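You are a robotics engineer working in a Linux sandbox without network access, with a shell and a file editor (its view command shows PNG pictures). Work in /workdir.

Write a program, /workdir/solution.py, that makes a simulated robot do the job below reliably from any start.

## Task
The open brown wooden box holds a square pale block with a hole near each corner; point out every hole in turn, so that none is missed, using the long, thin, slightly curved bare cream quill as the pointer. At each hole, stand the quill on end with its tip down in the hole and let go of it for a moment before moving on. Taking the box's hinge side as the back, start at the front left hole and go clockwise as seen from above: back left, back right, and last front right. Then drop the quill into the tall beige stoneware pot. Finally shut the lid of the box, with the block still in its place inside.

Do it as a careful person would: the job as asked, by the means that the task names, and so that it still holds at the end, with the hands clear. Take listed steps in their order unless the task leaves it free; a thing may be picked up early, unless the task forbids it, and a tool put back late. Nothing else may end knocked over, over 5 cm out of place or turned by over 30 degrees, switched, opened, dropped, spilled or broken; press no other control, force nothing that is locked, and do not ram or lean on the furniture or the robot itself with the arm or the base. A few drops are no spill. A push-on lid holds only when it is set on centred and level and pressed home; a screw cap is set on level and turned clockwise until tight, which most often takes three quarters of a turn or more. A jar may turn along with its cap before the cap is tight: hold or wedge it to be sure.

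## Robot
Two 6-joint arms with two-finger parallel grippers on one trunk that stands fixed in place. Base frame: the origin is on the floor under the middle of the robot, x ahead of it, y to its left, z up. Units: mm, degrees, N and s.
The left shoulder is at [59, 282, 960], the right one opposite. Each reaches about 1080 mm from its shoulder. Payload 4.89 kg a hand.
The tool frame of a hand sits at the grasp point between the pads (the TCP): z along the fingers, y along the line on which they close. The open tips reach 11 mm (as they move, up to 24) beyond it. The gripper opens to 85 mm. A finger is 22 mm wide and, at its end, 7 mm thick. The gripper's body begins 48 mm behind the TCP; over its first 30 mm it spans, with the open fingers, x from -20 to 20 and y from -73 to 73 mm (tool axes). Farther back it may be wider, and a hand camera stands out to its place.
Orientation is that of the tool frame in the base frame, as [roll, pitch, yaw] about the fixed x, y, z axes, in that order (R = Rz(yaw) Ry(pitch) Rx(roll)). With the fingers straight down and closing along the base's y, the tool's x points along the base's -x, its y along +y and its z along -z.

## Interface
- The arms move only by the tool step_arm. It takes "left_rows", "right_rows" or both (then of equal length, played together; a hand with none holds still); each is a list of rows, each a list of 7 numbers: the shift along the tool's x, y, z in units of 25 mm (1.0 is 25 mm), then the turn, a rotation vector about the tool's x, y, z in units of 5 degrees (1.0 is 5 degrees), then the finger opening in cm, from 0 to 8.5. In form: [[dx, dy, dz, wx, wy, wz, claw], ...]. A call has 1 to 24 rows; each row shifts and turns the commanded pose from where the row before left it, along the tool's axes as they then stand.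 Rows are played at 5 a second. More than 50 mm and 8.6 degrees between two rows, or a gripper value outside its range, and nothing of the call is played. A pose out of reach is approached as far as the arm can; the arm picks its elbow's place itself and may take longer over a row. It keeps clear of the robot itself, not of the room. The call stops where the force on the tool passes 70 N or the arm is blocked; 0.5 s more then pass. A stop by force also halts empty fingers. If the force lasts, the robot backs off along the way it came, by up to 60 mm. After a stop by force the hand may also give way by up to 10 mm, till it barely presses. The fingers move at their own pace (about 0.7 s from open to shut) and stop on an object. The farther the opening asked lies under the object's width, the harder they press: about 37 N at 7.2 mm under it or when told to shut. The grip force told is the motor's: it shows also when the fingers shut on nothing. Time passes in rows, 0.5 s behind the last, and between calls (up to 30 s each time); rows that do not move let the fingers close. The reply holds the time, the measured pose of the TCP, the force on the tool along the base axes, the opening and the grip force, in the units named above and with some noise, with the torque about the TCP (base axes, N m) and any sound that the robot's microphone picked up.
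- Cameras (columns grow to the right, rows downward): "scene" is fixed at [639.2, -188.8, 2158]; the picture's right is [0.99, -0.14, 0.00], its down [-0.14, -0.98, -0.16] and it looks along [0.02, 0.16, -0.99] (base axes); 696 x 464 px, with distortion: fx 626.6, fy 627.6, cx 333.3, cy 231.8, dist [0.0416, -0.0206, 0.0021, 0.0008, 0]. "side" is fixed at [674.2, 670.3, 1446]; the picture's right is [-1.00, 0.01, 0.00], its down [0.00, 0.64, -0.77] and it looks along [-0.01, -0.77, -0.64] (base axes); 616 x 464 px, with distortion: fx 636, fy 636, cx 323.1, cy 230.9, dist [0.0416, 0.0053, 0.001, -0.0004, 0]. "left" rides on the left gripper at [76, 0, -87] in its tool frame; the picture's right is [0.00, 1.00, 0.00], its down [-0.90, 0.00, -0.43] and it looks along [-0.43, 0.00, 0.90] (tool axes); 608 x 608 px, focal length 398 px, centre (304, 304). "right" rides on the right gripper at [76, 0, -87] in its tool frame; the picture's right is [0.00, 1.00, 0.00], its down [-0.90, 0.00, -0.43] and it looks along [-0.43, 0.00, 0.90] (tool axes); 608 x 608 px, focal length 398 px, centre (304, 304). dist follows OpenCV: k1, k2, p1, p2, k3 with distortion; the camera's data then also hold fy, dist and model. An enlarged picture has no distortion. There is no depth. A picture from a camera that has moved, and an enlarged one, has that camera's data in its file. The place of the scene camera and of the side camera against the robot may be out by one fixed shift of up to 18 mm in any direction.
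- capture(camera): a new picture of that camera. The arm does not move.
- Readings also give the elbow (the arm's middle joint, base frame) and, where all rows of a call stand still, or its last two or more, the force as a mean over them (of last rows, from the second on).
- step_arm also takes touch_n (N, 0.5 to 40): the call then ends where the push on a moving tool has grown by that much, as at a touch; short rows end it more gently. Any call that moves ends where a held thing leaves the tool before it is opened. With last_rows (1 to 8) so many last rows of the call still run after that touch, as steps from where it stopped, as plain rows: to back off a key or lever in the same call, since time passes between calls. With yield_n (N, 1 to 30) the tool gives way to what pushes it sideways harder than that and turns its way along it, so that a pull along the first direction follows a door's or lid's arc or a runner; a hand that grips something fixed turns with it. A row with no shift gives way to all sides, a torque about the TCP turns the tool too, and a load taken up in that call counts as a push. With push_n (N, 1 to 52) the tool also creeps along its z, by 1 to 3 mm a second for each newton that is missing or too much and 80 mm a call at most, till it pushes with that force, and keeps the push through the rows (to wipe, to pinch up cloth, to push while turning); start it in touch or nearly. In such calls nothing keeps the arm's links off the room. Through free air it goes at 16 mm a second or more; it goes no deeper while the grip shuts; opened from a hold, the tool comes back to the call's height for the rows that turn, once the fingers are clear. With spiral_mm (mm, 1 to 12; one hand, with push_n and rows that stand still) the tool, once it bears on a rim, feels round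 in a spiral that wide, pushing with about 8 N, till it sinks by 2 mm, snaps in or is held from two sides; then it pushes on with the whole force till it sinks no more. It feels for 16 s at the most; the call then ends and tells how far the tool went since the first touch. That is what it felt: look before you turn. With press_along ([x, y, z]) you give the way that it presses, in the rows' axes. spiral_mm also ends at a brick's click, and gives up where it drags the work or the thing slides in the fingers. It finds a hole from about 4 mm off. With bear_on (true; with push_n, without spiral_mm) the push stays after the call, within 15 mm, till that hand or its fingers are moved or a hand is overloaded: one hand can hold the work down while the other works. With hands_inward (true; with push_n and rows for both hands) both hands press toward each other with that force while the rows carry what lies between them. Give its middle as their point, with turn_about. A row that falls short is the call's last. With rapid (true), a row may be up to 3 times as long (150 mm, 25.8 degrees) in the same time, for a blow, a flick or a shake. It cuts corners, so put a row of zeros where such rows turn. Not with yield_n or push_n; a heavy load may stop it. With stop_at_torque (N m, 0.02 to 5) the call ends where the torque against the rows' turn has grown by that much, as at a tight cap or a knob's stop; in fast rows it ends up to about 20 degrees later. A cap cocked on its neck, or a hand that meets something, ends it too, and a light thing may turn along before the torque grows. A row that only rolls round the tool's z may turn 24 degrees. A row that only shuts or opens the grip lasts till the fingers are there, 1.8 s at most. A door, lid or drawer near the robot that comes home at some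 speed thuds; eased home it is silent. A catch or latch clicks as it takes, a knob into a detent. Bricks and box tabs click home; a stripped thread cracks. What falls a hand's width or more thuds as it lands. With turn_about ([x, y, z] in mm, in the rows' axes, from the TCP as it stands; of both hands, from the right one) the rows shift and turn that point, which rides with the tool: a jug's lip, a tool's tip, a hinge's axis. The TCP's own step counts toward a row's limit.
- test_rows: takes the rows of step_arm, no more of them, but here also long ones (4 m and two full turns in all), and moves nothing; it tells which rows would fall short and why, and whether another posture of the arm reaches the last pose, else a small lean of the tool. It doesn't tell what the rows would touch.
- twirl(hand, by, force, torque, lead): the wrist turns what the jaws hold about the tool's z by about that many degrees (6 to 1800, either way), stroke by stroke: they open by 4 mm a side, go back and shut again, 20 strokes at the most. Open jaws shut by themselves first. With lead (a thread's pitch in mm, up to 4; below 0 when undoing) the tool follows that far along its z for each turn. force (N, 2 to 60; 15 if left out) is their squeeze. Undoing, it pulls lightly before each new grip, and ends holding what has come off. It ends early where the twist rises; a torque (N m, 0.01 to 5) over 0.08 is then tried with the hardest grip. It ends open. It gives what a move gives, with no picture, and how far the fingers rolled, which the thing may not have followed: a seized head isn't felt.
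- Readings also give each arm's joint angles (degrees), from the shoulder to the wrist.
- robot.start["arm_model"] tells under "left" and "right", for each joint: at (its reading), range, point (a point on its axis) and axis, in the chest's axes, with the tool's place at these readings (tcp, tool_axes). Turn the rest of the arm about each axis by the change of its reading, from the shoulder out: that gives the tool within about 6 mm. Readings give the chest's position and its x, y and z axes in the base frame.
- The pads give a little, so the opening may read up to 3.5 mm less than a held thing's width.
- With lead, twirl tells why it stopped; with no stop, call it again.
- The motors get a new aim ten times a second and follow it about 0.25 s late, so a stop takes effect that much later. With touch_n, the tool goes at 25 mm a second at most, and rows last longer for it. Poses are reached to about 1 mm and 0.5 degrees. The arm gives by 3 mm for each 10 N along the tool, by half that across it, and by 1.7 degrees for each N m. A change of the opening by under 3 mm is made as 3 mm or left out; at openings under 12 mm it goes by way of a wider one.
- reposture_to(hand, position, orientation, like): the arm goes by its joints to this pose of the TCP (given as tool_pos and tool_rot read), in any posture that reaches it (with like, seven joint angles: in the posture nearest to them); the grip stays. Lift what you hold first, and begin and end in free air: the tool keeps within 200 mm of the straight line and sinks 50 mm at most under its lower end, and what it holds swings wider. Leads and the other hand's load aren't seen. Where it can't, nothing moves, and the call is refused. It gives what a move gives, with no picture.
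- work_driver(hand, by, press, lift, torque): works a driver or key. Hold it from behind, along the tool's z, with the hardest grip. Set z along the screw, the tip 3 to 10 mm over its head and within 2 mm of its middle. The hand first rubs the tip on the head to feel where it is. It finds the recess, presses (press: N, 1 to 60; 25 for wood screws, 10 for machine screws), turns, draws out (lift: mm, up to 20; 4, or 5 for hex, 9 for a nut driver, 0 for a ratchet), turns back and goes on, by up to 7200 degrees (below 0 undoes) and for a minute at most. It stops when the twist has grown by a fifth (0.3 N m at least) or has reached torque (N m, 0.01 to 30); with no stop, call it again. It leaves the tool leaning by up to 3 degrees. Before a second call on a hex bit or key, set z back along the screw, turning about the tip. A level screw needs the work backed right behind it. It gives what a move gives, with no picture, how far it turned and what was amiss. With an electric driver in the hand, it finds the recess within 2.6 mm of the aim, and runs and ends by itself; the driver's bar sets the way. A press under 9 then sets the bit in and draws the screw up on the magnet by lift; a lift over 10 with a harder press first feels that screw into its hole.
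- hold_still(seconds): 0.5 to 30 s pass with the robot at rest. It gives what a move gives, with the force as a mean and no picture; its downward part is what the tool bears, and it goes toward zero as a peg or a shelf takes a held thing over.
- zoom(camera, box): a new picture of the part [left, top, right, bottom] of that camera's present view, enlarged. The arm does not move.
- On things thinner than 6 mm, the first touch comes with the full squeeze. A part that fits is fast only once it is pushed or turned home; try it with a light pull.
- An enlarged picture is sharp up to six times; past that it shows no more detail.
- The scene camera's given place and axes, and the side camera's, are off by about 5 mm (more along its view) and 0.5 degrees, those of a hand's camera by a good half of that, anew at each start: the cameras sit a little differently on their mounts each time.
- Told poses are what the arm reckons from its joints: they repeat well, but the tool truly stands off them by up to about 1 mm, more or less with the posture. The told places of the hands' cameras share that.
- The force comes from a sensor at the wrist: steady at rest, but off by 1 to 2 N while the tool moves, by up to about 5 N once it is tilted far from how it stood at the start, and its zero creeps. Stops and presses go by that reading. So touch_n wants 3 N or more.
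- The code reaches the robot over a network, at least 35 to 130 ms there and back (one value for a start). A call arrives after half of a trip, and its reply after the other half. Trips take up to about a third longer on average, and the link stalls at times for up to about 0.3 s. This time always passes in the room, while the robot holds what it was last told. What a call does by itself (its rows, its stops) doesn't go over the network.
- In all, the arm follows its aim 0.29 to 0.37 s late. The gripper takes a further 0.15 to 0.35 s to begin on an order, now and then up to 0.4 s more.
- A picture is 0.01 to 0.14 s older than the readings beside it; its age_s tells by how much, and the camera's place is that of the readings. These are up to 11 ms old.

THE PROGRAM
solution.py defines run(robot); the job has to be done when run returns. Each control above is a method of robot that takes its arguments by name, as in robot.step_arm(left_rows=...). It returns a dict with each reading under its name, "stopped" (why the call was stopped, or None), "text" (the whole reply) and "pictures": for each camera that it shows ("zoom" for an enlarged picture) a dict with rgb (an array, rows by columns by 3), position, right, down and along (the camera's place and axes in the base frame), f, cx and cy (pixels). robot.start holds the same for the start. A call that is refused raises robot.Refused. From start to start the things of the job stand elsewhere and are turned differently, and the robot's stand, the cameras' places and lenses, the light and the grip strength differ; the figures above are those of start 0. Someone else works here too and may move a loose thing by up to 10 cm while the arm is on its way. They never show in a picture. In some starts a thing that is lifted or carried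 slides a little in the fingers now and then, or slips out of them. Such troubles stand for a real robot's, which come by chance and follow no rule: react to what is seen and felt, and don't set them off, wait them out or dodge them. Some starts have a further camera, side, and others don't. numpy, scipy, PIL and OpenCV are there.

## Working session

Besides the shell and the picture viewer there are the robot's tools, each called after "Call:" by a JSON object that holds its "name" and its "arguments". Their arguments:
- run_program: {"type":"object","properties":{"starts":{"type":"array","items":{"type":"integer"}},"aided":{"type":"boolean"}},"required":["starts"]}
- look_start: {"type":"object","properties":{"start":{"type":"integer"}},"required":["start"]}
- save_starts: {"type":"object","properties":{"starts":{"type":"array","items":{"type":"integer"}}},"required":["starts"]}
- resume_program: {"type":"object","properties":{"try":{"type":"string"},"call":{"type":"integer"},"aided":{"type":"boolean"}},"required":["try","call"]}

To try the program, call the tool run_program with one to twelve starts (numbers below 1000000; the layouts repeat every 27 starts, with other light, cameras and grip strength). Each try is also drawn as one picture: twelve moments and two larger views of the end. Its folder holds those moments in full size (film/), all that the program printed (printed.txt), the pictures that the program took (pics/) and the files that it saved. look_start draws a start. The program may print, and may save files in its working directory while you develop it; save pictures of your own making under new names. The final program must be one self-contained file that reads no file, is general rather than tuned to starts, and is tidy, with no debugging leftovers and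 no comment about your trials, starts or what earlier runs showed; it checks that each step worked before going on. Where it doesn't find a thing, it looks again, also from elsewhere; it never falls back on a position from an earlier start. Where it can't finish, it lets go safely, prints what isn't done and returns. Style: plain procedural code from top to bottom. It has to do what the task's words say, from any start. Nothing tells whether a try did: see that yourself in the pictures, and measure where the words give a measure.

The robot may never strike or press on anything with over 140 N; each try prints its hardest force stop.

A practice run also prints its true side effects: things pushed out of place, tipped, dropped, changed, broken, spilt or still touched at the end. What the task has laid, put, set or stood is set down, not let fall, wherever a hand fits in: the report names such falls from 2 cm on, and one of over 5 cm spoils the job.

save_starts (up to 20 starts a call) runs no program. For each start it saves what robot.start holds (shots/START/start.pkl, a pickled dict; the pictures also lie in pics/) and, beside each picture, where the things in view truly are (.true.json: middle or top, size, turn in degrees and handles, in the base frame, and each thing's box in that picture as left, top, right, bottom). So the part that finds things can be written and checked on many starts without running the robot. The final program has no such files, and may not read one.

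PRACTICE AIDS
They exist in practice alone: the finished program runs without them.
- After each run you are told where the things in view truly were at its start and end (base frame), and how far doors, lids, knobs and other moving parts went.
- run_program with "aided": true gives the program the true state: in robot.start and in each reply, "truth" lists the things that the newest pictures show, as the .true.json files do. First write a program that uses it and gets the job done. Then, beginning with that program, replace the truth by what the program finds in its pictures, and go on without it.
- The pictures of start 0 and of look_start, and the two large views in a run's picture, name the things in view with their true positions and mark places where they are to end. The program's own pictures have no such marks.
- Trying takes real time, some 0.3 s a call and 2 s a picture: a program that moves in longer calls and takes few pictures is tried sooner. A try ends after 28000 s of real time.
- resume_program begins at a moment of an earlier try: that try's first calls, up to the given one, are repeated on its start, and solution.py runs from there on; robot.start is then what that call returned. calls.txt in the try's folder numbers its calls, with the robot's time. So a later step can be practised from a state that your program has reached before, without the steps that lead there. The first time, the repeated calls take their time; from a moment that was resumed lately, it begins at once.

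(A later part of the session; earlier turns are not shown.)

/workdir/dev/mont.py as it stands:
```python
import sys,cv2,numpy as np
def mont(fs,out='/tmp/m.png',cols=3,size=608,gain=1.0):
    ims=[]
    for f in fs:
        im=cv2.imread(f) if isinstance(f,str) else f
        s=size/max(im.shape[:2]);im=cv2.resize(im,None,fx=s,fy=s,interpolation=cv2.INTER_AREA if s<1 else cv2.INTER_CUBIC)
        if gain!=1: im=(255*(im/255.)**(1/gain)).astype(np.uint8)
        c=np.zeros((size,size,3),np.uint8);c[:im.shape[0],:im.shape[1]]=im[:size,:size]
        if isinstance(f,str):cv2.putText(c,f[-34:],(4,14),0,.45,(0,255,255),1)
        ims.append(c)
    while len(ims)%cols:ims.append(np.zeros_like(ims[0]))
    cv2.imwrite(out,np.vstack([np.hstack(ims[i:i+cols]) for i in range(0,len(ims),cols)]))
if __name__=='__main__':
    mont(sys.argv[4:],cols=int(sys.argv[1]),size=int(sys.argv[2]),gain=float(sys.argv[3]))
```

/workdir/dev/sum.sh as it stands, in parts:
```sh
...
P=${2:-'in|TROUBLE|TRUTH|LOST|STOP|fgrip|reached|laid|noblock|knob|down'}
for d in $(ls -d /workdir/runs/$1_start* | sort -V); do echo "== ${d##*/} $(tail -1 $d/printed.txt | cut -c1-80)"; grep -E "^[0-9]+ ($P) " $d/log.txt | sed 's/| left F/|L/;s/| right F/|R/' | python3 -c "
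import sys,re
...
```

```bash
cd /workdir && for s in 4008 4005 4017 4013 4010; do echo == $s; grep -E " AT | press |dragged|reached|TROUBLE|TRUTH|===|fallen|fgrip" runs/072_start$s/log.txt | sed -e 's/| left F/F/; s/| right F/F/' | awk '{ if ($2=="AT") printf "%s AT %s %s %s;", $1,$3,$4,$5; else if ($2=="press") printf " p %s F%s", $6,$10; else if ($2=="dragged") printf " d%s\n",$6; else print substr($0,1,110)}' | grep -v "fgrip 0.0" | head -62; done
```

```text
== 4008
148 === dropped 0
165 fallen [889.98 223.52 807.02] [ 0.51 -0.76  0.41] [(116.0, 116.0, 115.0, [120.0]), (116.0, 116.0, 116.0, [
165 fallen [926.53 257.21 829.87] [ 0.01 -1.   -0.01] [(73.0, 115.5, 36.5, []), (107.5, 108.0, 103.5, []), (61
165 fallen [919.32 288.56 851.19] [ 0.05  0.99 -0.16] [(72.5, 116.0, 2.0, [0.0]), (102.5, 115.5, 94.0, []), (6
165 fallen [931.88 252.88 813.86] [-0.13  0.93  0.36] [(21.5, 25.0, 5.5, [120.0]), (115.5, 115.5, 113.5, []), 
165 fallen [940.07 248.36 790.73] [-0.31  0.22  0.92] [(41.5, 115.5, 4.0, []), (115.5, 115.5, 106.5, []), (56.
165 fallen [880.73 241.75 815.27] [ 0.4  -0.51  0.76] [(63.0, 104.0, 16.5, []), (87.5, 103.5, 52.5, [120.0]), 
165 fallen [904.25 267.66 830.19] [ 0.14 -0.03  0.99] [(27.0, 107.0, 1.0, []), (45.5, 107.0, 6.0, []), (12.5, 
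165 fallen [909.39 197.46 815.34] [ 0.29 -0.59  0.76] [(73.5, 103.0, 70.5, [120.0]), (42.0, 105.5, 12.5, []), 
165 fallen [852.51 237.09 828.94] [-0.19  0.11  0.98] [(53.0, 106.5, 2.0, []), (77.5, 103.0, 5.0, [120.0]), (2
165 fgrip 6.36 left [  1.93 -17.86  40.19] [ 0.28 -0.26 -0.92] [-0.52  0.77 -0.37]
179 reached [ 1.14 -0.34 -2.63] F [-0.7, 0.1, 2.0] w 14.0 0.1
243 === dropped 1
261 fallen [910.44 280.55 808.05] [0.19 0.86 0.48] [(116.0, 116.0, 116.0, [120.0]), (112.5, 112.5, 112.5, [120
261 fallen [931.7  254.31 814.16] [-0.    1.   -0.01] [(0.0, 0.0, 0.0, []), (113.0, 115.5, 110.0, []), (74.0, 
261 fallen [916.03 284.55 801.94] [0.08 0.78 0.62] [(93.0, 93.0, 93.0, [120.0]), (90.5, 90.5, 90.5, [120.0]), 
261 fallen [910.47 280.71 808.17] [0.19 0.86 0.48] [(116.0, 116.0, 116.0, [120.0]), (112.5, 112.5, 112.5, [120
261 fallen [910.42 280.49 808.04] [0.19 0.86 0.48] [(115.0, 115.0, 115.0, [120.0]), (110.5, 110.5, 110.5, [120
261 fallen [845.42 282.5  828.21] [-0.13  0.24  0.96] [(45.0, 83.0, 4.5, []), (84.5, 106.0, 19.5, []), (29.5, 
261 fallen [905.8  268.63 830.62] [-0.03  0.05  1.  ] [(40.5, 107.0, 2.5, []), (56.5, 107.0, 9.5, []), (109.5,
261 fallen [897.35 232.8  830.43] [-0.06  0.02  1.  ] [(39.5, 107.0, 6.5, []), (48.5, 107.0, 13.0, []), (107.0
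261 fallen [848.37 222.95 828.82] [-0.14 -0.19  0.97] [(68.0, 98.5, 27.5, []), (64.0, 106.5, 14.5, []), (43.0,
298 TROUBLE fetch the quill isn't seen lying on the block
298 TRUTH None
313 fallen [910.38 280.54 808.57] [0.19 0.86 0.48] [(116.0, 116.0, 115.5, [120.0]), (114.5, 114.5, 114.5, [120
313 fallen [938.13 257.91 793.88] [-0.01 -1.    0.06] [(0.0, 0.0, 0.0, []), (60.0, 83.5, 54.0, [0.0]), (28.5, 
313 fallen [910.29 280.3  808.29] [0.19 0.86 0.48] [(113.0, 113.0, 113.0, [120.0]), (110.0, 110.0, 110.0, [120
313 fallen [910.35 280.42 808.46] [0.19 0.86 0.48] [(116.0, 116.0, 115.5, [120.0]), (114.5, 114.5, 114.5, [120
313 fallen [905.7  282.05 819.05] [0.07 0.79 0.61] [(116.0, 116.0, 116.0, [120.0]), (115.5, 115.5, 115.5, []),
313 fallen [848.51 276.45 828.13] [-0.17  0.22  0.96] [(56.5, 107.0, 2.0, []), (74.5, 106.5, 14.5, []), (30.5,
313 fallen [906.5  269.34 830.11] [-0.03  0.04  1.  ] [(23.5, 107.0, 2.0, []), (61.0, 106.5, 4.5, []), (106.5,
313 fallen [893.56 213.9  828.24] [-0.11 -0.23  0.97] [(58.5, 106.5, 18.0, []), (30.0, 106.5, 7.5, []), (97.0,
313 fallen [860.86 256.55 821.48] [-0.02  0.56  0.83] [(24.0, 106.0, 0.0, []), (6.5, 106.5, 0.0, [])] -6.74 11
330 TROUBLE fetch the quill isn't seen lying on the block
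330 TRUTH None
345 fallen [910.37 280.62 808.4 ] [0.19 0.86 0.48] [(116.0, 116.0, 116.0, [120.0]), (113.0, 113.0, 113.0, [120
345 fallen [929.09 263.05 823.31] [-0.23  0.71  0.67] [(28.0, 67.0, 7.5, []), (89.5, 89.5, 89.5, []), (62.0, 8
345 fallen [916.84 283.42 799.8 ] [0.06 0.77 0.63] [(94.0, 94.0, 94.0, [120.0]), (84.0, 84.0, 84.0, []), (59.0
345 fallen [910.77 281.59 808.65] [0.19 0.85 0.49] [(116.0, 116.0, 116.0, [120.0]), (115.5, 115.5, 115.5, []),
345 fallen [910.4  280.63 808.32] [0.19 0.86 0.48] [(116.0, 116.0, 116.0, [120.0]), (113.0, 113.0, 113.0, [120
345 fallen [851.1  279.83 827.53] [-0.22  0.21  0.95] [(55.5, 107.0, 6.0, []), (64.0, 108.0, 15.0, [120.0]), (
345 fallen [906.13 267.42 830.72] [-0.04 -0.    1.  ] [(21.5, 107.5, 4.5, []), (50.5, 107.5, 3.5, []), (109.0,
345 fallen [899.05 237.95 829.83] [-0.01  0.17  0.99] [(25.0, 106.5, 0.0, []), (52.5, 106.5, 6.5, []), (108.0,
345 fallen [852.31 223.09 828.85] [-0.18 -0.19  0.96] [(49.5, 107.0, 7.5, []), (50.5, 106.5, 8.0, []), (43.0, 
361 TROUBLE fetch the quill isn't seen lying on the block
361 TRUTH None
== 4005
204 === dropped 0
226 fallen [788.62 169.81 785.66] [-0.63  0.78  0.01] [(99.5, 100.0, 99.5, []), (105.5, 105.5, 105.5, []), (10
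226 fallen [781.36 179.49 786.03] [-0.64  0.77  0.01] [(97.0, 97.5, 97.0, []), (115.5, 115.5, 115.5, []), (112
226 fallen [782.07 178.4  786.  ] [-0.64  0.77  0.  ] [(98.0, 98.0, 98.0, []), (115.5, 115.5, 115.5, []), (113
226 fallen [824.93 194.7  834.08] [-0.02 -1.    0.08] [(103.5, 116.0, 88.5, [120.0]), (115.5, 115.5, 102.5, []
226 fallen [779.75 181.15 785.73] [ 0.63 -0.78 -0.02] [(94.5, 94.5, 94.5, []), (115.5, 115.5, 115.5, []), (115
226 fallen [776.9  221.47 828.77] [0.26 0.06 0.96] [(5.5, 106.5, 0.0, []), (15.0, 102.5, 0.0, [120.0]), (10.0,
226 fallen [795.86 204.39 828.22] [-0.06 -0.28  0.96] [(16.5, 106.5, 7.5, []), (22.5, 106.5, 7.0, []), (32.0, 
226 fallen [805.97 169.78 828.89] [ 0.17 -0.22  0.96] [(19.5, 106.5, 5.5, []), (33.0, 103.5, 15.5, [120.0]), (
226 fallen [751.46 183.12 829.75] [-0.2   0.03  0.98] [(14.0, 107.0, 0.0, []), (45.0, 106.5, 2.0, []), (46.0, 
265 AT 10.91 -29.09 38.59; p -1.28 F1.0] d2.9]
280 AT 10.16 -20.41 15.8; p -3.18 F0.9] d2.2]
297 AT 10.91 -10.4 2.45; p -3.58 F1.3] d2.9]
311 AT 11.75 -0.32 3.33;334 reached [-0.06 -0.37  0.43] F [-0.7, 0.7, 0.1] w 5.9 0.1
393 === dropped 1
420 fallen [794.62 237.69 784.83] [-0.55 -0.83  0.04] [(94.5, 101.0, 94.5, []), (75.0, 83.0, 73.0, [0.0]), (95
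420 fallen [826.67 204.81 819.44] [-0.   -1.    0.08] [(0.0, 0.0, 0.0, []), (3.0, 3.0, 0.5, []), (20.0, 21.5, 
420 fallen [781.45 217.56 785.5 ] [ 0.55  0.84 -0.02] [(98.0, 102.5, 94.0, []), (93.0, 93.0, 93.0, [0.0]), (11
420 fallen [794.59 237.69 784.99] [-0.55 -0.83  0.04] [(96.5, 101.0, 95.5, []), (75.5, 82.5, 74.0, [0.0]), (94
420 fallen [820.94 189.31 843.51] [ 0.02 -1.    0.07] [(67.0, 115.5, 64.0, []), (104.0, 115.5, 19.0, []), (116
420 fallen [753.76 219.64 829.91] [-0.18 -0.02  0.98] [(19.5, 107.0, 0.0, []), (47.5, 107.0, 13.5, []), (65.5,
420 fallen [802.02 229.67 829.44] [0.01 0.18 0.98] [(22.0, 106.5, 4.0, []), (28.0, 106.5, 0.5, []), (35.5, 107
420 fallen [804.11 183.95 830.89] [0.06 0.01 1.  ] [(22.5, 107.0, 2.0, []), (48.5, 107.0, 7.0, []), (42.5, 107
420 fallen [768.64 165.82 828.11] [ 0.22 -0.22  0.95] [(44.5, 106.5, 11.0, []), (19.0, 106.5, 3.0, []), (23.5,
437 AT 4.06 16.41 -33.29; p -1.68 F1.0] d2.8]
452 AT 9.2 5.11 -19.05; p -2.78 F1.9] d3.8]
468 AT 11.66 -4.72 -3.84;491 reached [-0.86 -0.13  6.53] F [0.7, 0.9, 0.7] w 6.8 0.1
506 TROUBLE fetch the fingers missed the quill
506 TRUTH None
531 fallen [787.98 195.38 785.45] [0.08 1.   0.  ] [(116.0, 116.0, 116.0, [120.0, 0.0]), (109.0, 109.0, 109.0,
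531 fallen [787.95 195.13 785.5 ] [0.08 1.   0.  ] [(116.0, 116.0, 116.0, [120.0, 0.0]), (109.5, 109.5, 109.5,
531 fallen [788.14 194.09 785.35] [-0.1  -0.99  0.01] [(116.0, 116.0, 116.0, [120.0, 0.0]), (108.0, 108.0, 108
531 fallen [826.32 232.08 828.01] [-0.12  0.95  0.27] [(23.0, 66.0, 12.0, []), (64.0, 78.5, 55.0, [120.0]), (4
531 fallen [787.98 195.58 785.42] [0.08 1.   0.  ] [(116.0, 116.0, 116.0, [120.0]), (110.5, 110.5, 110.5, [0.0
531 fallen [749.76 225.62 828.68] [-0.22  0.15  0.96] [(55.0, 106.0, 15.0, [120.0]), (60.0, 106.5, 21.5, []), 
531 fallen [780.67 193.47 824.48] [-0.22 -0.44  0.87] [(44.0, 105.5, 24.5, [120.0]), (71.0, 105.5, 69.5, []), 
531 fallen [792.44 188.25 829.74] [-0.12  0.16  0.98] [(30.0, 107.0, 0.5, []), (24.5, 106.5, 1.0, []), (58.0, 
531 fallen [749.43 184.67 829.11] [-0.23  0.09  0.97] [(36.5, 107.0, 0.0, []), (51.0, 106.5, 2.5, []), (43.0, 
548 AT 10.52 -5.3 -4.44; p -3.18 F1.2] d3.2]
563 AT 10.07 5.13 1.04;585 reached [-0.55  0.19  3.52] F [-0.2, 0.6, 1.4] w 5.9 0.1
600 TROUBLE fetch the fingers missed the quill
600 TRUTH None
628 fallen [796.79 206.48 787.25] [-0.21  0.98  0.02] [(115.5, 115.5, 115.5, []), (102.5, 102.5, 102.5, []), (
628 fallen [796.83 206.24 787.32] [-0.21  0.98  0.02] [(116.0, 116.0, 116.0, [120.0]), (101.0, 101.0, 101.0, [
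628 fallen [796.8  205.91 787.32] [ 0.22 -0.98 -0.01] [(116.0, 116.0, 116.0, [0.0]), (105.0, 105.0, 105.0, [12
628 fallen [796.76 206.55 787.19] [-0.21  0.98  0.02] [(116.0, 116.0, 116.0, [120.0]), (102.0, 102.0, 102.0, [
628 fallen [796.52 198.   814.28] [-0.23  0.84  0.49] [(85.0, 115.5, 19.5, []), (115.5, 115.5, 115.5, []), (11
628 fallen [750.58 224.38 830.09] [-0.17  0.    0.99] [(28.0, 107.0, 0.0, []), (31.5, 106.0, 1.0, [120.0]), (7
628 fallen [787.61 234.04 829.51] [-0.09  0.19  0.98] [(23.0, 107.0, 1.0, []), (107.0, 107.0, 107.0, []), (85.
628 fallen [798.95 196.8  830.45] [-0.02  0.11  0.99] [(9.5, 106.5, 0.0, []), (99.0, 106.5, 75.5, []), (60.0, 
628 fallen [746.66 188.21 830.07] [-0.15  0.01  0.99] [(29.0, 81.5, 21.0, []), (53.5, 107.0, 16.5, []), (46.0,
644 AT 17.06 7.2 11.36; p -3.18 F1.5] d0.5]
660 AT 14.14 -4.12 1.26; p -3.88 F1.5] d3.9]
674 AT 5.87 3.88 -0.24; p -3.28 F1.9] d5.1]
687 AT 12.13 -3.4 -0.27;710 reached [-0.22 -0.45  0.37] F [-1.0, 0.8, 1.7] w 6.5 0.0
767 === dropped 2
792 fallen [787.53 180.3  784.37] [ 0.53 -0.85 -0.05] [(115.5, 115.5, 115.0, []), (115.0, 115.0, 115.0, [0.0])
792 fallen [819.88 211.56 761.79] [-0.04 -1.    0.06] [(98.0, 105.0, 55.5, []), (17.0, 21.0, 17.0, []), (0.0, 
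792 fallen [795.02 168.42 783.73] [-0.53  0.85  0.04] [(101.5, 101.5, 101.5, []), (100.5, 100.5, 100.5, []), (
792 fallen [781.91 189.23 784.82] [ 0.53 -0.85 -0.03] [(106.5, 106.5, 106.0, []), (111.5, 115.5, 111.0, []), (
792 fallen [830.25 201.5  818.97] [-0.01 -1.    0.02] [(0.0, 0.0, 0.0, []), (1.0, 1.0, 1.0, []), (0.0, 0.0, 0.
792 fallen [759.97 204.23 826.19] [ 0.11 -0.43  0.9 ] [(56.0, 102.5, 34.0, [120.0]), (15.0, 106.5, 0.0, []), (
== 4017
142 === dropped 0
168 fallen [828.74 189.07 785.29] [-0.38  0.92  0.01] [(114.0, 115.5, 113.0, [0.0]), (114.5, 116.0, 113.5, [0.
168 fallen [830.53 183.91 785.83] [ 0.4  -0.92 -0.02] [(113.0, 116.0, 111.5, [0.0]), (111.5, 115.5, 111.5, [])
168 fallen [831.06 183.75 785.28] [-0.39  0.92  0.02] [(114.5, 116.0, 113.0, [120.0]), (116.0, 116.0, 115.5, [
168 fallen [828.47 189.49 785.38] [-0.38  0.92  0.02] [(115.5, 116.0, 114.5, [0.0]), (115.5, 116.0, 115.5, [0.
168 fallen [874.4  219.57 835.3 ] [ 0.02  1.   -0.04] [(2.5, 2.5, 0.0, []), (90.5, 91.5, 89.5, []), (49.0, 74.
168 fallen [821.09 223.23 830.44] [0.13 0.06 0.99] [(1.5, 107.0, 0.0, []), (109.0, 109.0, 109.0, [120.0]), (32
168 fallen [855.31 213.22 830.22] [ 0.11 -0.1   0.99] [(10.5, 107.0, 2.0, []), (28.0, 107.0, 6.0, []), (38.0, 
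168 fallen [852.8  171.22 829.79] [ 0.07 -0.18  0.98] [(21.0, 107.0, 7.5, []), (37.5, 106.5, 1.0, []), (36.0, 
168 fallen [814.04 174.46 830.26] [ 0.06 -0.12  0.99] [(48.0, 107.0, 15.0, []), (14.5, 107.0, 0.0, []), (18.0,
206 AT -0.56 -15.05 22.11; p -1.58 F0.3] d2.3]
222 AT 15.1 -4.76 3.43; p -3.28 F0.7] d1.6]
235 AT 12.53 9.12 3.12; p -2.58 F0.7] d4.2]
249 AT 8.99 -8.67 0.19; p -2.68 F1.3] d4.7]
263 AT 9.66 8.6 1.03; p -2.18 F0.8] d3.1]
276 AT 10.32 -7.83 -1.0; p -2.48 F0.8] d4.0]
289 AT 9.77 7.13 1.39; p -2.28 F0.9] d3.3]
303 AT 9.87 -4.68 -1.39;325 reached [-0.01  0.15  3.73] F [-0.3, -0.6, 0.7] w 7.2 0.0
333 TROUBLE fetch the quill has left the fingers
333 TRUTH None
363 fallen [831.6  202.57 785.59] [-0.23  0.97  0.01] [(116.0, 116.0, 116.0, [120.0, 0.0]), (103.5, 103.5, 103
363 fallen [831.79 202.11 784.79] [ 0.21 -0.98  0.  ] [(116.0, 116.0, 116.0, [120.0, 0.0]), (102.0, 102.0, 102
363 fallen [831.41 203.3  785.78] [-0.23  0.97 -0.  ] [(116.0, 116.0, 116.0, [120.0, 0.0]), (103.5, 103.5, 103
363 fallen [831.84 202.13 784.74] [ 0.21 -0.98  0.  ] [(116.0, 116.0, 116.0, [120.0, 0.0]), (99.5, 99.5, 99.5,
363 fallen [831.53 203.14 785.65] [-0.23  0.97 -0.  ] [(116.0, 116.0, 116.0, [120.0, 0.0]), (104.0, 104.0, 104
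363 fallen [808.26 226.96 829.44] [0.2  0.02 0.98] [(48.0, 90.5, 0.5, []), (30.5, 116.0, 4.0, [120.0]), (43.0,
363 fallen [852.22 213.06 829.89] [-0.05 -0.21  0.98] [(18.5, 107.0, 5.5, []), (50.0, 107.0, 14.5, []), (39.0,
363 fallen [867.38 166.35 826.37] [ 0.28 -0.23  0.93] [(7.0, 106.5, 4.5, []), (14.0, 102.5, 6.0, []), (33.0, 1
363 fallen [806.92 171.14 829.73] [ 0.06 -0.17  0.98] [(24.0, 98.5, 5.5, []), (17.0, 106.5, 0.0, []), (18.0, 1
379 AT 4.29 3.15 12.77; p -2.78 F0.8] d3.3]
394 AT 14.88 -2.72 -10.63; p -3.38 F0.3] d2.4]
410 AT 12.94 0.96 -6.36; p -3.38 F0.8] d2.1]
424 AT 13.52 1.0 -0.21; p -3.28 F1.2] d2.5]
437 AT 14.45 0.54 -1.64; p -3.28 F1.3] d3.7]
451 AT 13.09 1.38 -2.94; p -2.48 F1.2] d2.7]
464 AT 8.09 0.86 -2.36;486 reached [ 0.01 -0.21  3.61] F [-0.3, -0.8, 0.3] w 6.7 0.1
501 TROUBLE fetch the fingers missed the quill
501 TRUTH None
526 fallen [829.99 199.63 785.65] [ 0.07 -1.    0.04] [(116.0, 116.0, 116.0, [120.0, 0.0]), (104.5, 104.5, 104
526 fallen [829.99 199.69 785.67] [ 0.07 -1.    0.04] [(116.0, 116.0, 116.0, [120.0, 0.0]), (104.5, 104.5, 104
526 fallen [830.03 199.26 785.63] [-0.07  1.   -0.02] [(116.0, 116.0, 116.0, [120.0, 0.0]), (105.5, 105.5, 105
526 fallen [829.99 199.77 785.64] [ 0.07 -1.    0.04] [(116.0, 116.0, 116.0, [120.0, 0.0]), (104.0, 104.0, 104
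526 fallen [830.04 199.16 785.56] [-0.07  1.   -0.03] [(116.0, 116.0, 116.0, [120.0, 0.0]), (105.5, 105.5, 105
526 fallen [821.99 215.97 829.68] [ 0.18 -0.06  0.98] [(14.0, 107.0, 4.5, []), (20.0, 106.5, 12.5, []), (10.5,
526 fallen [850.01 212.22 829.32] [-0.06 -0.25  0.97] [(25.0, 107.0, 8.0, []), (44.5, 107.0, 9.0, []), (29.5, 
526 fallen [865.99 168.22 829.09] [ 0.17 -0.14  0.98] [(6.5, 106.5, 1.5, []), (23.5, 106.5, 10.5, []), (34.0, 
526 fallen [811.43 169.98 828.95] [ 0.2  -0.16  0.96] [(36.5, 95.5, 8.5, []), (17.0, 106.5, 0.5, []), (22.0, 1
542 AT -1.09 0.61 4.98; p -2.38 F1.4] d2.8]
556 AT 14.18 -1.64 -4.23; p -3.78 F0.3] d4.7]
570 AT 11.59 2.68 0.37;592 reached [-0.84 -0.04  5.31] F [-0.6, -0.1, 0.0] w 6.7 0.1
606 TROUBLE fetch the fingers missed the quill
606 TRUTH None
630 fallen [849.75 201.05 784.3 ] [ 0.06  1.   -0.  ] [(116.0, 116.0, 116.0, [0.0]), (103.5, 103.5, 103.0, [0.
630 fallen [849.73 201.01 784.35] [ 0.06  1.   -0.  ] [(116.0, 116.0, 116.0, [0.0]), (103.5, 103.5, 103.0, [0.
630 fallen [849.76 201.06 784.25] [ 0.06  1.   -0.  ] [(116.0, 116.0, 116.0, [120.0, 0.0]), (103.0, 103.0, 102
630 fallen [849.82 200.06 784.2 ] [-0.04 -1.   -0.  ] [(116.0, 116.0, 116.0, [120.0, 0.0]), (104.0, 104.0, 103
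630 fallen [844.95 206.44 810.12] [-0.13 -0.93  0.35] [(113.0, 116.0, 26.5, [120.0]), (84.5, 105.5, 83.0, []),
630 fallen [799.23 225.92 830.15] [-0.12 -0.04  0.99] [(28.0, 92.5, 10.0, []), (25.5, 106.5, 5.5, []), (69.5, 
630 fallen [841.84 203.73 828.61] [-0.16 -0.2   0.97] [(36.5, 106.5, 17.0, []), (72.0, 106.5, 71.5, []), (89.5
630 fallen [839.88 181.36 830.08] [-0.16 -0.06  0.99] [(23.0, 107.0, 11.0, []), (57.5, 107.0, 56.5, []), (100.
630 fallen [800.96 179.18 829.76] [-0.18 -0.01  0.98] [(23.0, 106.5, 8.0, []), (32.5, 106.5, 2.0, []), (13.5, 
647 AT 18.79 -0.18 -2.65; p -3.48 F0.2] d-0.3]
== 4013
144 === dropped 0
165 fallen [802.36 203.17 787.98] [-0.04  1.   -0.03] [(116.0, 116.0, 116.0, [120.0, 0.0]), (103.0, 103.0, 103
165 fallen [802.4  203.23 788.  ] [-0.04  1.   -0.03] [(116.0, 116.0, 116.0, [120.0, 0.0]), (103.0, 103.0, 103
165 fallen [802.23 202.55 787.83] [ 0.05 -1.    0.04] [(116.0, 116.0, 116.0, [120.0, 0.0]), (102.5, 102.5, 102
165 fallen [802.19 203.26 793.48] [-0.05  1.    0.04] [(112.5, 116.0, 81.0, [0.0]), (109.0, 109.0, 109.0, [0.0
165 fallen [802.22 203.38 787.86] [-0.04  1.   -0.03] [(116.0, 116.0, 116.0, [120.0, 0.0]), (104.0, 104.0, 104
165 fallen [747.76 226.18 829.77] [-0.17  0.16  0.97] [(42.5, 98.5, 0.0, []), (45.0, 104.0, 14.5, [120.0]), (6
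165 fallen [794.7  210.79 830.5 ] [-0.15 -0.11  0.98] [(28.5, 107.0, 9.5, []), (85.5, 106.5, 84.5, []), (56.0,
165 fallen [788.01 177.61 828.69] [-0.3  -0.11  0.95] [(66.5, 106.5, 23.0, []), (17.5, 104.0, 5.5, [120.0]), (
165 fallen [751.22 185.43 830.07] [-0.19  0.07  0.98] [(20.5, 107.0, 0.0, []), (49.5, 106.5, 1.5, []), (44.0, 
205 AT 23.42 2.0 3.96; p -3.96 F1.4] d0.1]
219 AT 22.01 -0.73 4.31; p -4.06 F1.9] d0.3]
233 AT 15.36 -0.15 -0.97; p -4.66 F1.2] d0.4]
247 AT 14.79 -0.1 -1.19; p -3.66 F1.6] d0.2]
261 AT 15.34 -0.41 -0.1; p -4.56 F1.1] d0.1]
274 AT 15.94 -0.54 -0.51; p -3.76 F1.3] d-0.1]
288 AT 17.33 -0.24 0.62; p -4.76 F1.2] d-0.3]
303 AT 16.55 -0.91 -3.16; p -3.86 F1.1] d0.3]
316 AT 13.33 0.36 0.74; p -3.66 F0.5] d2.6]
328 TROUBLE fetch the quill can't be dragged within the fingers' reach
328 TRUTH None
352 fallen [787.51 201.79 787.65] [-0.06 -1.   -0.01] [(116.0, 116.0, 116.0, [0.0]), (103.5, 103.5, 103.5, [12
352 fallen [787.83 203.06 788.32] [ 0.04  1.   -0.03] [(112.5, 116.0, 110.5, [120.0, 0.0]), (100.5, 100.5, 100
352 fallen [787.5  201.6  787.65] [-0.06 -1.   -0.01] [(116.0, 116.0, 116.0, [0.0]), (103.5, 103.5, 103.5, [12
352 fallen [787.94 207.02 788.23] [ 0.03  1.   -0.01] [(111.0, 116.0, 110.0, [0.0]), (97.5, 99.0, 97.5, [0.0])
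352 fallen [787.43 202.79 788.77] [0.03 1.   0.06] [(109.5, 116.0, 93.5, [120.0]), (109.5, 109.5, 109.5, []), 
352 fallen [747.88 221.55 830.55] [-0.17  0.04  0.99] [(23.5, 105.5, 7.5, []), (44.5, 107.0, 18.5, []), (63.5,
352 fallen [782.99 196.73 825.25] [-0.15 -0.46  0.88] [(34.0, 106.5, 9.5, []), (52.5, 106.0, 42.0, []), (29.5,
352 fallen [781.69 182.47 830.64] [-0.15 -0.1   0.98] [(33.5, 107.0, 13.0, []), (34.5, 107.0, 22.0, []), (104.
352 fallen [749.37 186.94 830.21] [-0.15  0.12  0.98] [(32.5, 106.5, 4.0, [120.0]), (53.0, 105.5, 1.0, [120.0]
369 AT 11.15 2.09 -3.59;392 reached [ 0.04 -0.05  1.44] F [0.3, 0.0, 0.2] w 7.5 0.0
468 === dropped 1
494 fallen [782.26 219.48 785.65] [ 0.56  0.83 -0.02] [(102.0, 102.0, 101.0, []), (91.5, 91.5, 90.5, [0.0]), (
494 fallen [826.07 203.83 829.2 ] [ 0.01 -1.   -0.01] [(63.5, 97.0, 27.0, []), (26.0, 26.0, 24.0, []), (36.0, 
494 fallen [781.08 217.63 785.68] [-0.56 -0.83  0.01] [(104.0, 104.0, 103.0, []), (91.0, 91.0, 90.5, [120.0]),
494 fallen [779.5  215.4  785.88] [ 0.56  0.83 -0.02] [(101.5, 101.5, 100.0, []), (94.0, 94.0, 93.5, []), (114
494 fallen [825.86 210.84 830.11] [ 0.01 -1.   -0.02] [(77.5, 116.0, 32.0, [0.0]), (80.0, 80.5, 78.0, []), (92
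494 fallen [747.97 227.54 829.9 ] [-0.16  0.15  0.98] [(20.5, 97.0, 5.5, []), (46.5, 107.0, 21.0, []), (59.0, 
494 fallen [796.68 227.01 831.1 ] [0.05 0.13 0.99] [(9.0, 107.5, 0.0, []), (29.0, 107.5, 8.5, []), (32.5, 109.
494 fallen [804.52 172.27 828.85] [ 0.2  -0.2   0.96] [(15.0, 106.5, 5.0, []), (32.5, 106.5, 11.0, []), (43.5,
494 fallen [761.39 142.65 817.03] [ 0.09 -0.65  0.75] [(17.5, 99.0, 4.0, []), (9.5, 103.0, 3.5, []), (19.5, 10
511 AT 4.6 15.82 -34.05; p -2.56 F0.9] d2.9]
527 AT 7.61 6.49 -24.95; p -3.06 F0.7] d3.5]
543 AT 12.94 -5.41 -12.63; p -4.06 F1.3] d3.3]
558 AT 10.13 4.74 -0.41;581 reached [-0.54  0.09  0.64] F [-1.4, 0.0, 0.3] w 6.8 0.0
642 === dropped 2
670 fallen [800.66 197.67 787.66] [-0.11 -0.99 -0.01] [(116.0, 116.0, 116.0, [0.0]), (109.0, 109.0, 109.0, [12
670 fallen [800.55 197.46 787.97] [-0.11 -0.99 -0.01] [(116.0, 116.0, 116.0, [120.0, 0.0]), (110.0, 110.0, 110
670 fallen [800.86 198.15 787.38] [0.11 0.99 0.03] [(116.0, 116.0, 116.0, [0.0]), (110.0, 110.0, 110.0, [0.0])
670 fallen [800.94 198.32 787.47] [0.11 0.99 0.04] [(116.0, 116.0, 115.5, [120.0]), (108.5, 108.5, 108.5, [0.0
670 fallen [831.94 201.91 817.24] [ 0.   -1.    0.06] [(0.0, 0.0, 0.0, []), (0.0, 0.0, 0.0, []), (0.0, 0.0, 0.
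670 fallen [746.35 230.74 830.17] [-0.15  0.13  0.98] [(32.0, 89.5, 2.5, []), (51.5, 106.5, 21.5, []), (51.5, 
670 fallen [786.83 207.42 828.09] [-0.17 -0.33  0.93] [(48.0, 107.0, 13.0, []), (34.5, 106.5, 27.5, []), (22.0
670 fallen [792.98 184.83 831.07] [-0.13  0.02  0.99] [(27.0, 107.0, 6.0, []), (44.0, 107.0, 13.5, []), (96.5,
670 fallen [748.98 194.96 828.4 ] [-0.2   0.28  0.94] [(8.0, 106.0, 0.0, []), (54.0, 107.5, 13.0, [120.0]), (3
687 AT 22.03 -1.97 -6.44; p -3.96 F1.0] d0.0]
701 AT 22.13 -0.9 1.64; p -4.76 F0.9] d0.0]
715 AT 19.45 -4.08 1.09; p -3.56 F0.7] d0.6]
730 AT 18.39 3.78 1.46; p -3.76 F1.4] d0.1]
744 AT 18.99 -1.13 -0.93; p -3.76 F1.2] d-0.3]
758 AT 15.18 -0.67 -0.04; p -4.46 F1.1] d0.8]
772 AT 16.36 -0.45 1.24; p -4.06 F1.5] d0.2]
== 4010
163 === dropped 0
190 fallen [774.92 145.94 785.07] [0.17 0.98 0.03] [(116.0, 116.0, 116.0, [120.0]), (111.5, 111.5, 111.5, [0.0
190 fallen [774.43 144.59 785.01] [-0.2  -0.98 -0.03] [(116.0, 116.0, 116.0, [0.0]), (113.0, 113.0, 113.0, [])
190 fallen [774.8  145.33 784.98] [0.18 0.98 0.03] [(116.0, 116.0, 116.0, [120.0]), (111.5, 111.5, 111.5, [0.0
190 fallen [774.43 144.35 785.26] [-0.2  -0.98 -0.02] [(110.5, 116.0, 103.0, [120.0, 0.0]), (112.5, 113.0, 111
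190 fallen [774.79 145.5  785.3 ] [0.17 0.98 0.04] [(116.0, 116.0, 115.5, [120.0]), (114.0, 114.0, 114.0, [0.0
190 fallen [748.11 174.94 829.01] [-0.16  0.12  0.98] [(42.0, 101.0, 0.0, []), (64.5, 106.5, 15.0, []), (57.0,
190 fallen [809.02 174.5  828.72] [0.19 0.1  0.98] [(13.5, 107.0, 0.0, []), (31.0, 106.5, 6.0, []), (34.0, 107
190 fallen [805.47 122.91 829.19] [ 0.14 -0.17  0.97] [(21.5, 107.0, 5.0, []), (39.5, 107.0, 14.5, []), (48.0,
190 fallen [763.41 114.92 826.51] [ 0.05 -0.34  0.94] [(40.0, 103.0, 8.0, [120.0]), (39.0, 106.0, 8.0, []), (5
228 AT -3.65 -6.23 -12.09; p -2.87 F1.3] d4.6]
244 AT 15.64 5.55 7.7; p -3.67 F1.6] d2.9]
258 AT 9.61 -4.91 -1.22;281 reached [ 0.76 -0.19  0.53] F [1.5, -0.6, 3.5] w 6.8 0.1
338 === dropped 1
362 fallen [794.39 163.15 786.2 ] [0.39 0.92 0.05] [(116.0, 116.0, 116.0, [0.0]), (96.0, 96.0, 96.0, [0.0]), (
362 fallen [795.85 166.47 785.29] [-0.39 -0.92 -0.  ] [(94.0, 103.0, 75.5, []), (80.5, 85.5, 76.0, []), (94.5,
362 fallen [826.48 155.8  828.1 ] [-0.03 -1.    0.08] [(52.0, 93.5, 27.5, []), (106.0, 106.0, 101.5, []), (78.
362 fallen [794.38 163.12 786.19] [0.39 0.92 0.04] [(116.0, 116.0, 116.0, [0.0]), (96.0, 96.0, 96.0, [0.0]), (
362 fallen [794.49 163.24 785.68] [-0.4  -0.92 -0.02] [(116.0, 116.0, 116.0, [120.0]), (94.5, 94.5, 94.5, [120
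362 fallen [750.2  169.71 828.91] [-0.2   0.04  0.98] [(36.0, 107.0, 0.0, []), (51.5, 106.5, 14.0, []), (51.0,
362 fallen [799.05 175.18 829.85] [0.03 0.1  0.99] [(12.5, 107.0, 1.5, []), (31.0, 106.5, 4.5, []), (94.0, 107
362 fallen [797.55 145.2  827.18] [-0.02  0.35  0.94] [(36.0, 106.5, 10.0, []), (49.5, 106.5, 33.0, []), (15.0
362 fallen [768.49 109.89 827.44] [ 0.17 -0.24  0.96] [(50.0, 107.0, 7.5, []), (28.5, 106.5, 6.5, []), (22.5, 
377 AT 13.47 13.51 -24.35; p -2.77 F1.5] d2.5]
393 AT 9.41 2.52 -15.84; p -2.97 F1.4] d4.2]
409 AT 9.05 -1.45 7.29; p -3.07 F1.0] d3.6]
423 AT 10.23 0.22 -7.16; p -3.17 F1.0] d3.1]
438 AT 10.53 -2.66 7.17; p -2.97 F1.0] d2.8]
452 AT 9.05 3.38 -7.35; p -2.97 F1.4] d4.5]
466 AT 8.93 -3.64 7.78; p -3.07 F0.9] d3.5]
481 AT 11.28 3.83 -7.45; p -3.07 F1.5] d3.4]
495 AT 6.16 -3.26 8.47; p -3.17 F1.4] d3.2]
510 TROUBLE fetch the quill can't be dragged within the fingers' reach
510 TRUTH None
532 fallen [786.98 152.05 786.44] [ 0.03 -1.    0.  ] [(113.0, 116.0, 113.0, [0.0]), (105.5, 105.5, 105.5, [12
532 fallen [786.83 154.28 786.45] [-0.03  1.   -0.02] [(116.0, 116.0, 116.0, [120.0]), (102.5, 102.5, 102.5, [
532 fallen [786.96 152.4  786.45] [ 0.03 -1.    0.  ] [(113.5, 116.0, 113.5, [0.0]), (105.0, 105.0, 105.0, [12
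532 fallen [786.98 152.08 786.46] [ 0.03 -1.    0.  ] [(113.0, 116.0, 113.0, [0.0]), (105.5, 105.5, 105.5, [12
532 fallen [786.99 152.51 786.32] [ 0.03 -1.    0.  ] [(113.5, 116.0, 113.5, [0.0]), (101.0, 101.0, 101.0, [12
532 fallen [749.49 174.25 827.58] [-0.22  0.17  0.96] [(55.5, 106.5, 19.5, []), (36.0, 106.5, 14.0, []), (24.0
532 fallen [785.54 151.37 829.25] [-0.14 -0.13  0.98] [(29.0, 107.0, 15.0, []), (55.5, 106.5, 46.5, []), (16.0
532 fallen [800.39 113.5  829.83] [ 0.07 -0.06  1.  ] [(20.0, 107.0, 9.5, []), (30.0, 106.5, 7.0, []), (35.0, 
532 fallen [749.14 114.29 828.35] [-0.19 -0.19  0.96] [(39.5, 107.0, 5.0, []), (40.0, 106.5, 5.5, []), (59.0, 
547 AT 9.89 3.43 2.44;570 reached [-0.15 -0.13  1.02] F [0.9, -0.4, 0.2] w 7.2 0.0
627 === dropped 2
651 fallen [796.48 157.15 783.91] [-0.35 -0.94  0.01] [(116.0, 116.0, 116.0, [120.0]), (102.0, 102.0, 102.0, [
651 fallen [798.8  161.8  782.95] [-0.32 -0.95 -0.02] [(112.0, 116.0, 108.5, [120.0]), (82.5, 93.5, 81.5, []),
651 fallen [827.   168.85 826.92] [ 0.02  0.99 -0.13] [(30.0, 65.0, 15.0, []), (73.5, 84.5, 58.5, [120.0]), (3
651 fallen [796.47 157.5  783.86] [ 0.34  0.94 -0.02] [(116.0, 116.0, 116.0, [120.0, 0.0]), (101.5, 101.5, 101
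651 fallen [796.47 157.23 783.82] [-0.35 -0.94  0.01] [(116.0, 116.0, 116.0, [120.0]), (102.0, 102.0, 102.0, [
651 fallen [749.78 166.94 828.32] [-0.21  0.13  0.97] [(60.0, 106.5, 25.0, []), (51.0, 107.0, 14.5, []), (27.0
651 fallen [800.66 171.98 829.66] [0.   0.12 0.99] [(12.5, 107.0, 4.0, []), (38.0, 107.0, 7.5, []), (106.5, 10
651 fallen [801.24 143.19 823.61] [0.08 0.46 0.89] [(31.0, 106.0, 5.5, []), (30.5, 106.0, 3.0, []), (25.5, 106
651 fallen [750.69 128.63 828.76] [-0.18  0.12  0.98] [(42.5, 107.0, 0.0, []), (65.0, 106.5, 7.0, []), (63.5, 
666 AT 17.87 5.3 -20.26; p -2.47 F1.2] d2.3]
682 AT 13.34 1.77 -16.04; p -2.67 F1.7] d3.1]
698 AT 13.71 0.37 -15.55; p -2.47 F0.7] d4.0]
714 AT 13.55 0.54 -15.0; p -2.27 F1.6] d3.2]
730 AT 12.77 -2.96 -14.94; p -2.57 F0.8] d3.4]
745 AT 14.99 4.52 -13.34; p -2.37 F1.3] d0.1]
762 AT 12.85 -3.73 -12.83; p -2.37 F1.5] d3.4]
777 AT 14.5 6.49 -10.54; p -2.77 F1.6] d2.6]
```

```bash
cd /workdir && for s in 4005 4017 4010; do echo == $s; grep -B3 -E "reached" runs/072_start$s/log.txt | grep -E "lying|reached| AT " | cut -c1-100; done
```

```text
== 4005
311 lying 038 [789.47 199.62 784.88] 93.34 108.0 115.5 []
311 AT 11.75 -0.32 3.33
327 lying 039 [790.11 199.67 784.86] 94.18 101.5 113.0 []
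334 reached [-0.06 -0.37  0.43] | left F [-0.7, 0.7, 0.1] w 5.9 0.1
468 lying 050 [789.38 195.39 784.88] 86.17 116.0 116.0 [120.0, 0.0]
468 AT 11.66 -4.72 -3.84
485 lying 051 [789.31 196.48 784.87] 86.17 111.0 116.0 [0.0]
491 reached [-0.86 -0.13  6.53] | left F [0.7, 0.9, 0.7] w 6.8 0.1
563 lying 060 [787.79 205.12 784.86] 91.05 116.0 116.0 [120.0, 0.0]
563 AT 10.07 5.13 1.04
579 lying 061 [788.08 205.12 784.87] 90.92 115.5 115.5 []
585 reached [-0.55  0.19  3.52] | left F [-0.2, 0.6, 1.4] w 5.9 0.1
687 lying 072 [789.85 196.62 784.9 ] 89.74 116.0 116.0 [120.0, 0.0]
687 AT 12.13 -3.4 -0.27
704 lying 073 [789.6  196.41 784.85] 90.01 112.5 116.0 [120.0, 0.0]
710 reached [-0.22 -0.45  0.37] | left F [-1.0, 0.8, 1.7] w 6.5 0.0
869 lying 086 [787.57 199.64 784.88] -90.86 116.0 116.0 [120.0, 0.0]
869 AT 7.1 -0.35 -0.87
885 lying 087 [786.92 202.29 784.87] -90.82 110.0 115.0 [120.0]
890 reached [-0.25  0.14  4.02] | left F [-0.5, 0.9, 0.5] w 6.8 0.1
== 4017
303 lying 038 [837.89 194.24 784.71] 88.67 116.0 116.0 [120.0, 0.0]
303 AT 9.87 -4.68 -1.39
320 lying 039 [837.78 195.61 784.76] 88.5 112.0 114.5 [0.0]
325 reached [-0.01  0.15  3.73] | left F [-0.3, -0.6, 0.7] w 7.2 0.0
464 lying 053 [838.85 199.7  784.81] 87.7 116.0 116.0 [120.0, 0.0]
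464 AT 8.09 0.86 -2.36
480 lying 054 [836.64 199.8  784.8 ] 87.17 94.5 108.5 []
486 reached [ 0.01 -0.21  3.61] | left F [-0.3, -0.8, 0.3] w 6.7 0.1
570 lying 064 [842.36 201.58 784.79] -89.57 116.0 116.0 [120.0]
570 AT 11.59 2.68 0.37
586 lying 065 [842.21 201.57 784.78] -89.39 107.0 111.0 []
592 reached [-0.84 -0.04  5.31] | left F [-0.6, -0.1, 0.0] w 6.7 0.1
== 4010
258 lying 039 [787.56 145.08 784.27] -91.2 116.0 116.0 [0.0]
258 AT 9.61 -4.91 -1.22
275 lying 040 [787.42 145.87 784.26] -90.88 113.0 116.0 [120.0]
281 reached [ 0.76 -0.19  0.53] | left F [1.5, -0.6, 3.5] w 6.8 0.1
547 lying 065 [787.85 153.34 784.19] 92.46 116.0 116.0 [0.0]
547 AT 9.89 3.43 2.44
564 lying 066 [788.94 155.14 784.21] 91.93 114.0 116.0 [0.0]
570 reached [-0.15 -0.13  1.02] | left F [0.9, -0.4, 0.2] w 7.2 0.0
1025 lying 108 [788.76 155.87 784.19] 86.35 116.0 116.0 [120.0, 0.0]
1025 AT 10.81 5.81 -3.68
1041 lying 109 [788.55 157.86 784.25] 86.53 115.0 115.0 [120.0, 0.0]
1047 reached [-0.27 -0.01  3.64] | left F [0.3, -0.4, 1.6] w 6.8 0.1
1102 lying 117 [790.19 155.91 784.19] 88.85 116.0 116.0 [120.0, 0.0]
1102 AT 12.24 5.91 -1.17
1118 lying 118 [790.88 157.2  784.24] 88.6 99.5 99.5 [0.0]
1124 reached [-0.44  0.1   0.47] | left F [0.9, 0.0, 1.2] w 7.2 0.1
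1224 reached [-0.65  1.53 -2.72] | left F [0.9, -0.1, 0.2] w 14.0 0.0
```

```bash
cd /workdir && ls runs/072_start4005 | grep -E "^(039|051|061|073|087)" | head; python3 dev/mont.py 4 400 1.3 runs/072_start4005/{039,073,051,061}_lying.png runs/072_start4017/{039,054,065}_lying.png runs/072_start4010/040_lying.png
```

```text
039_lying.pkl
039_lying.png
051_lying.pkl
051_lying.png
061_lying.pkl
061_lying.png
073_lying.pkl
073_lying.png
087_lying.pkl
087_lying.png
```

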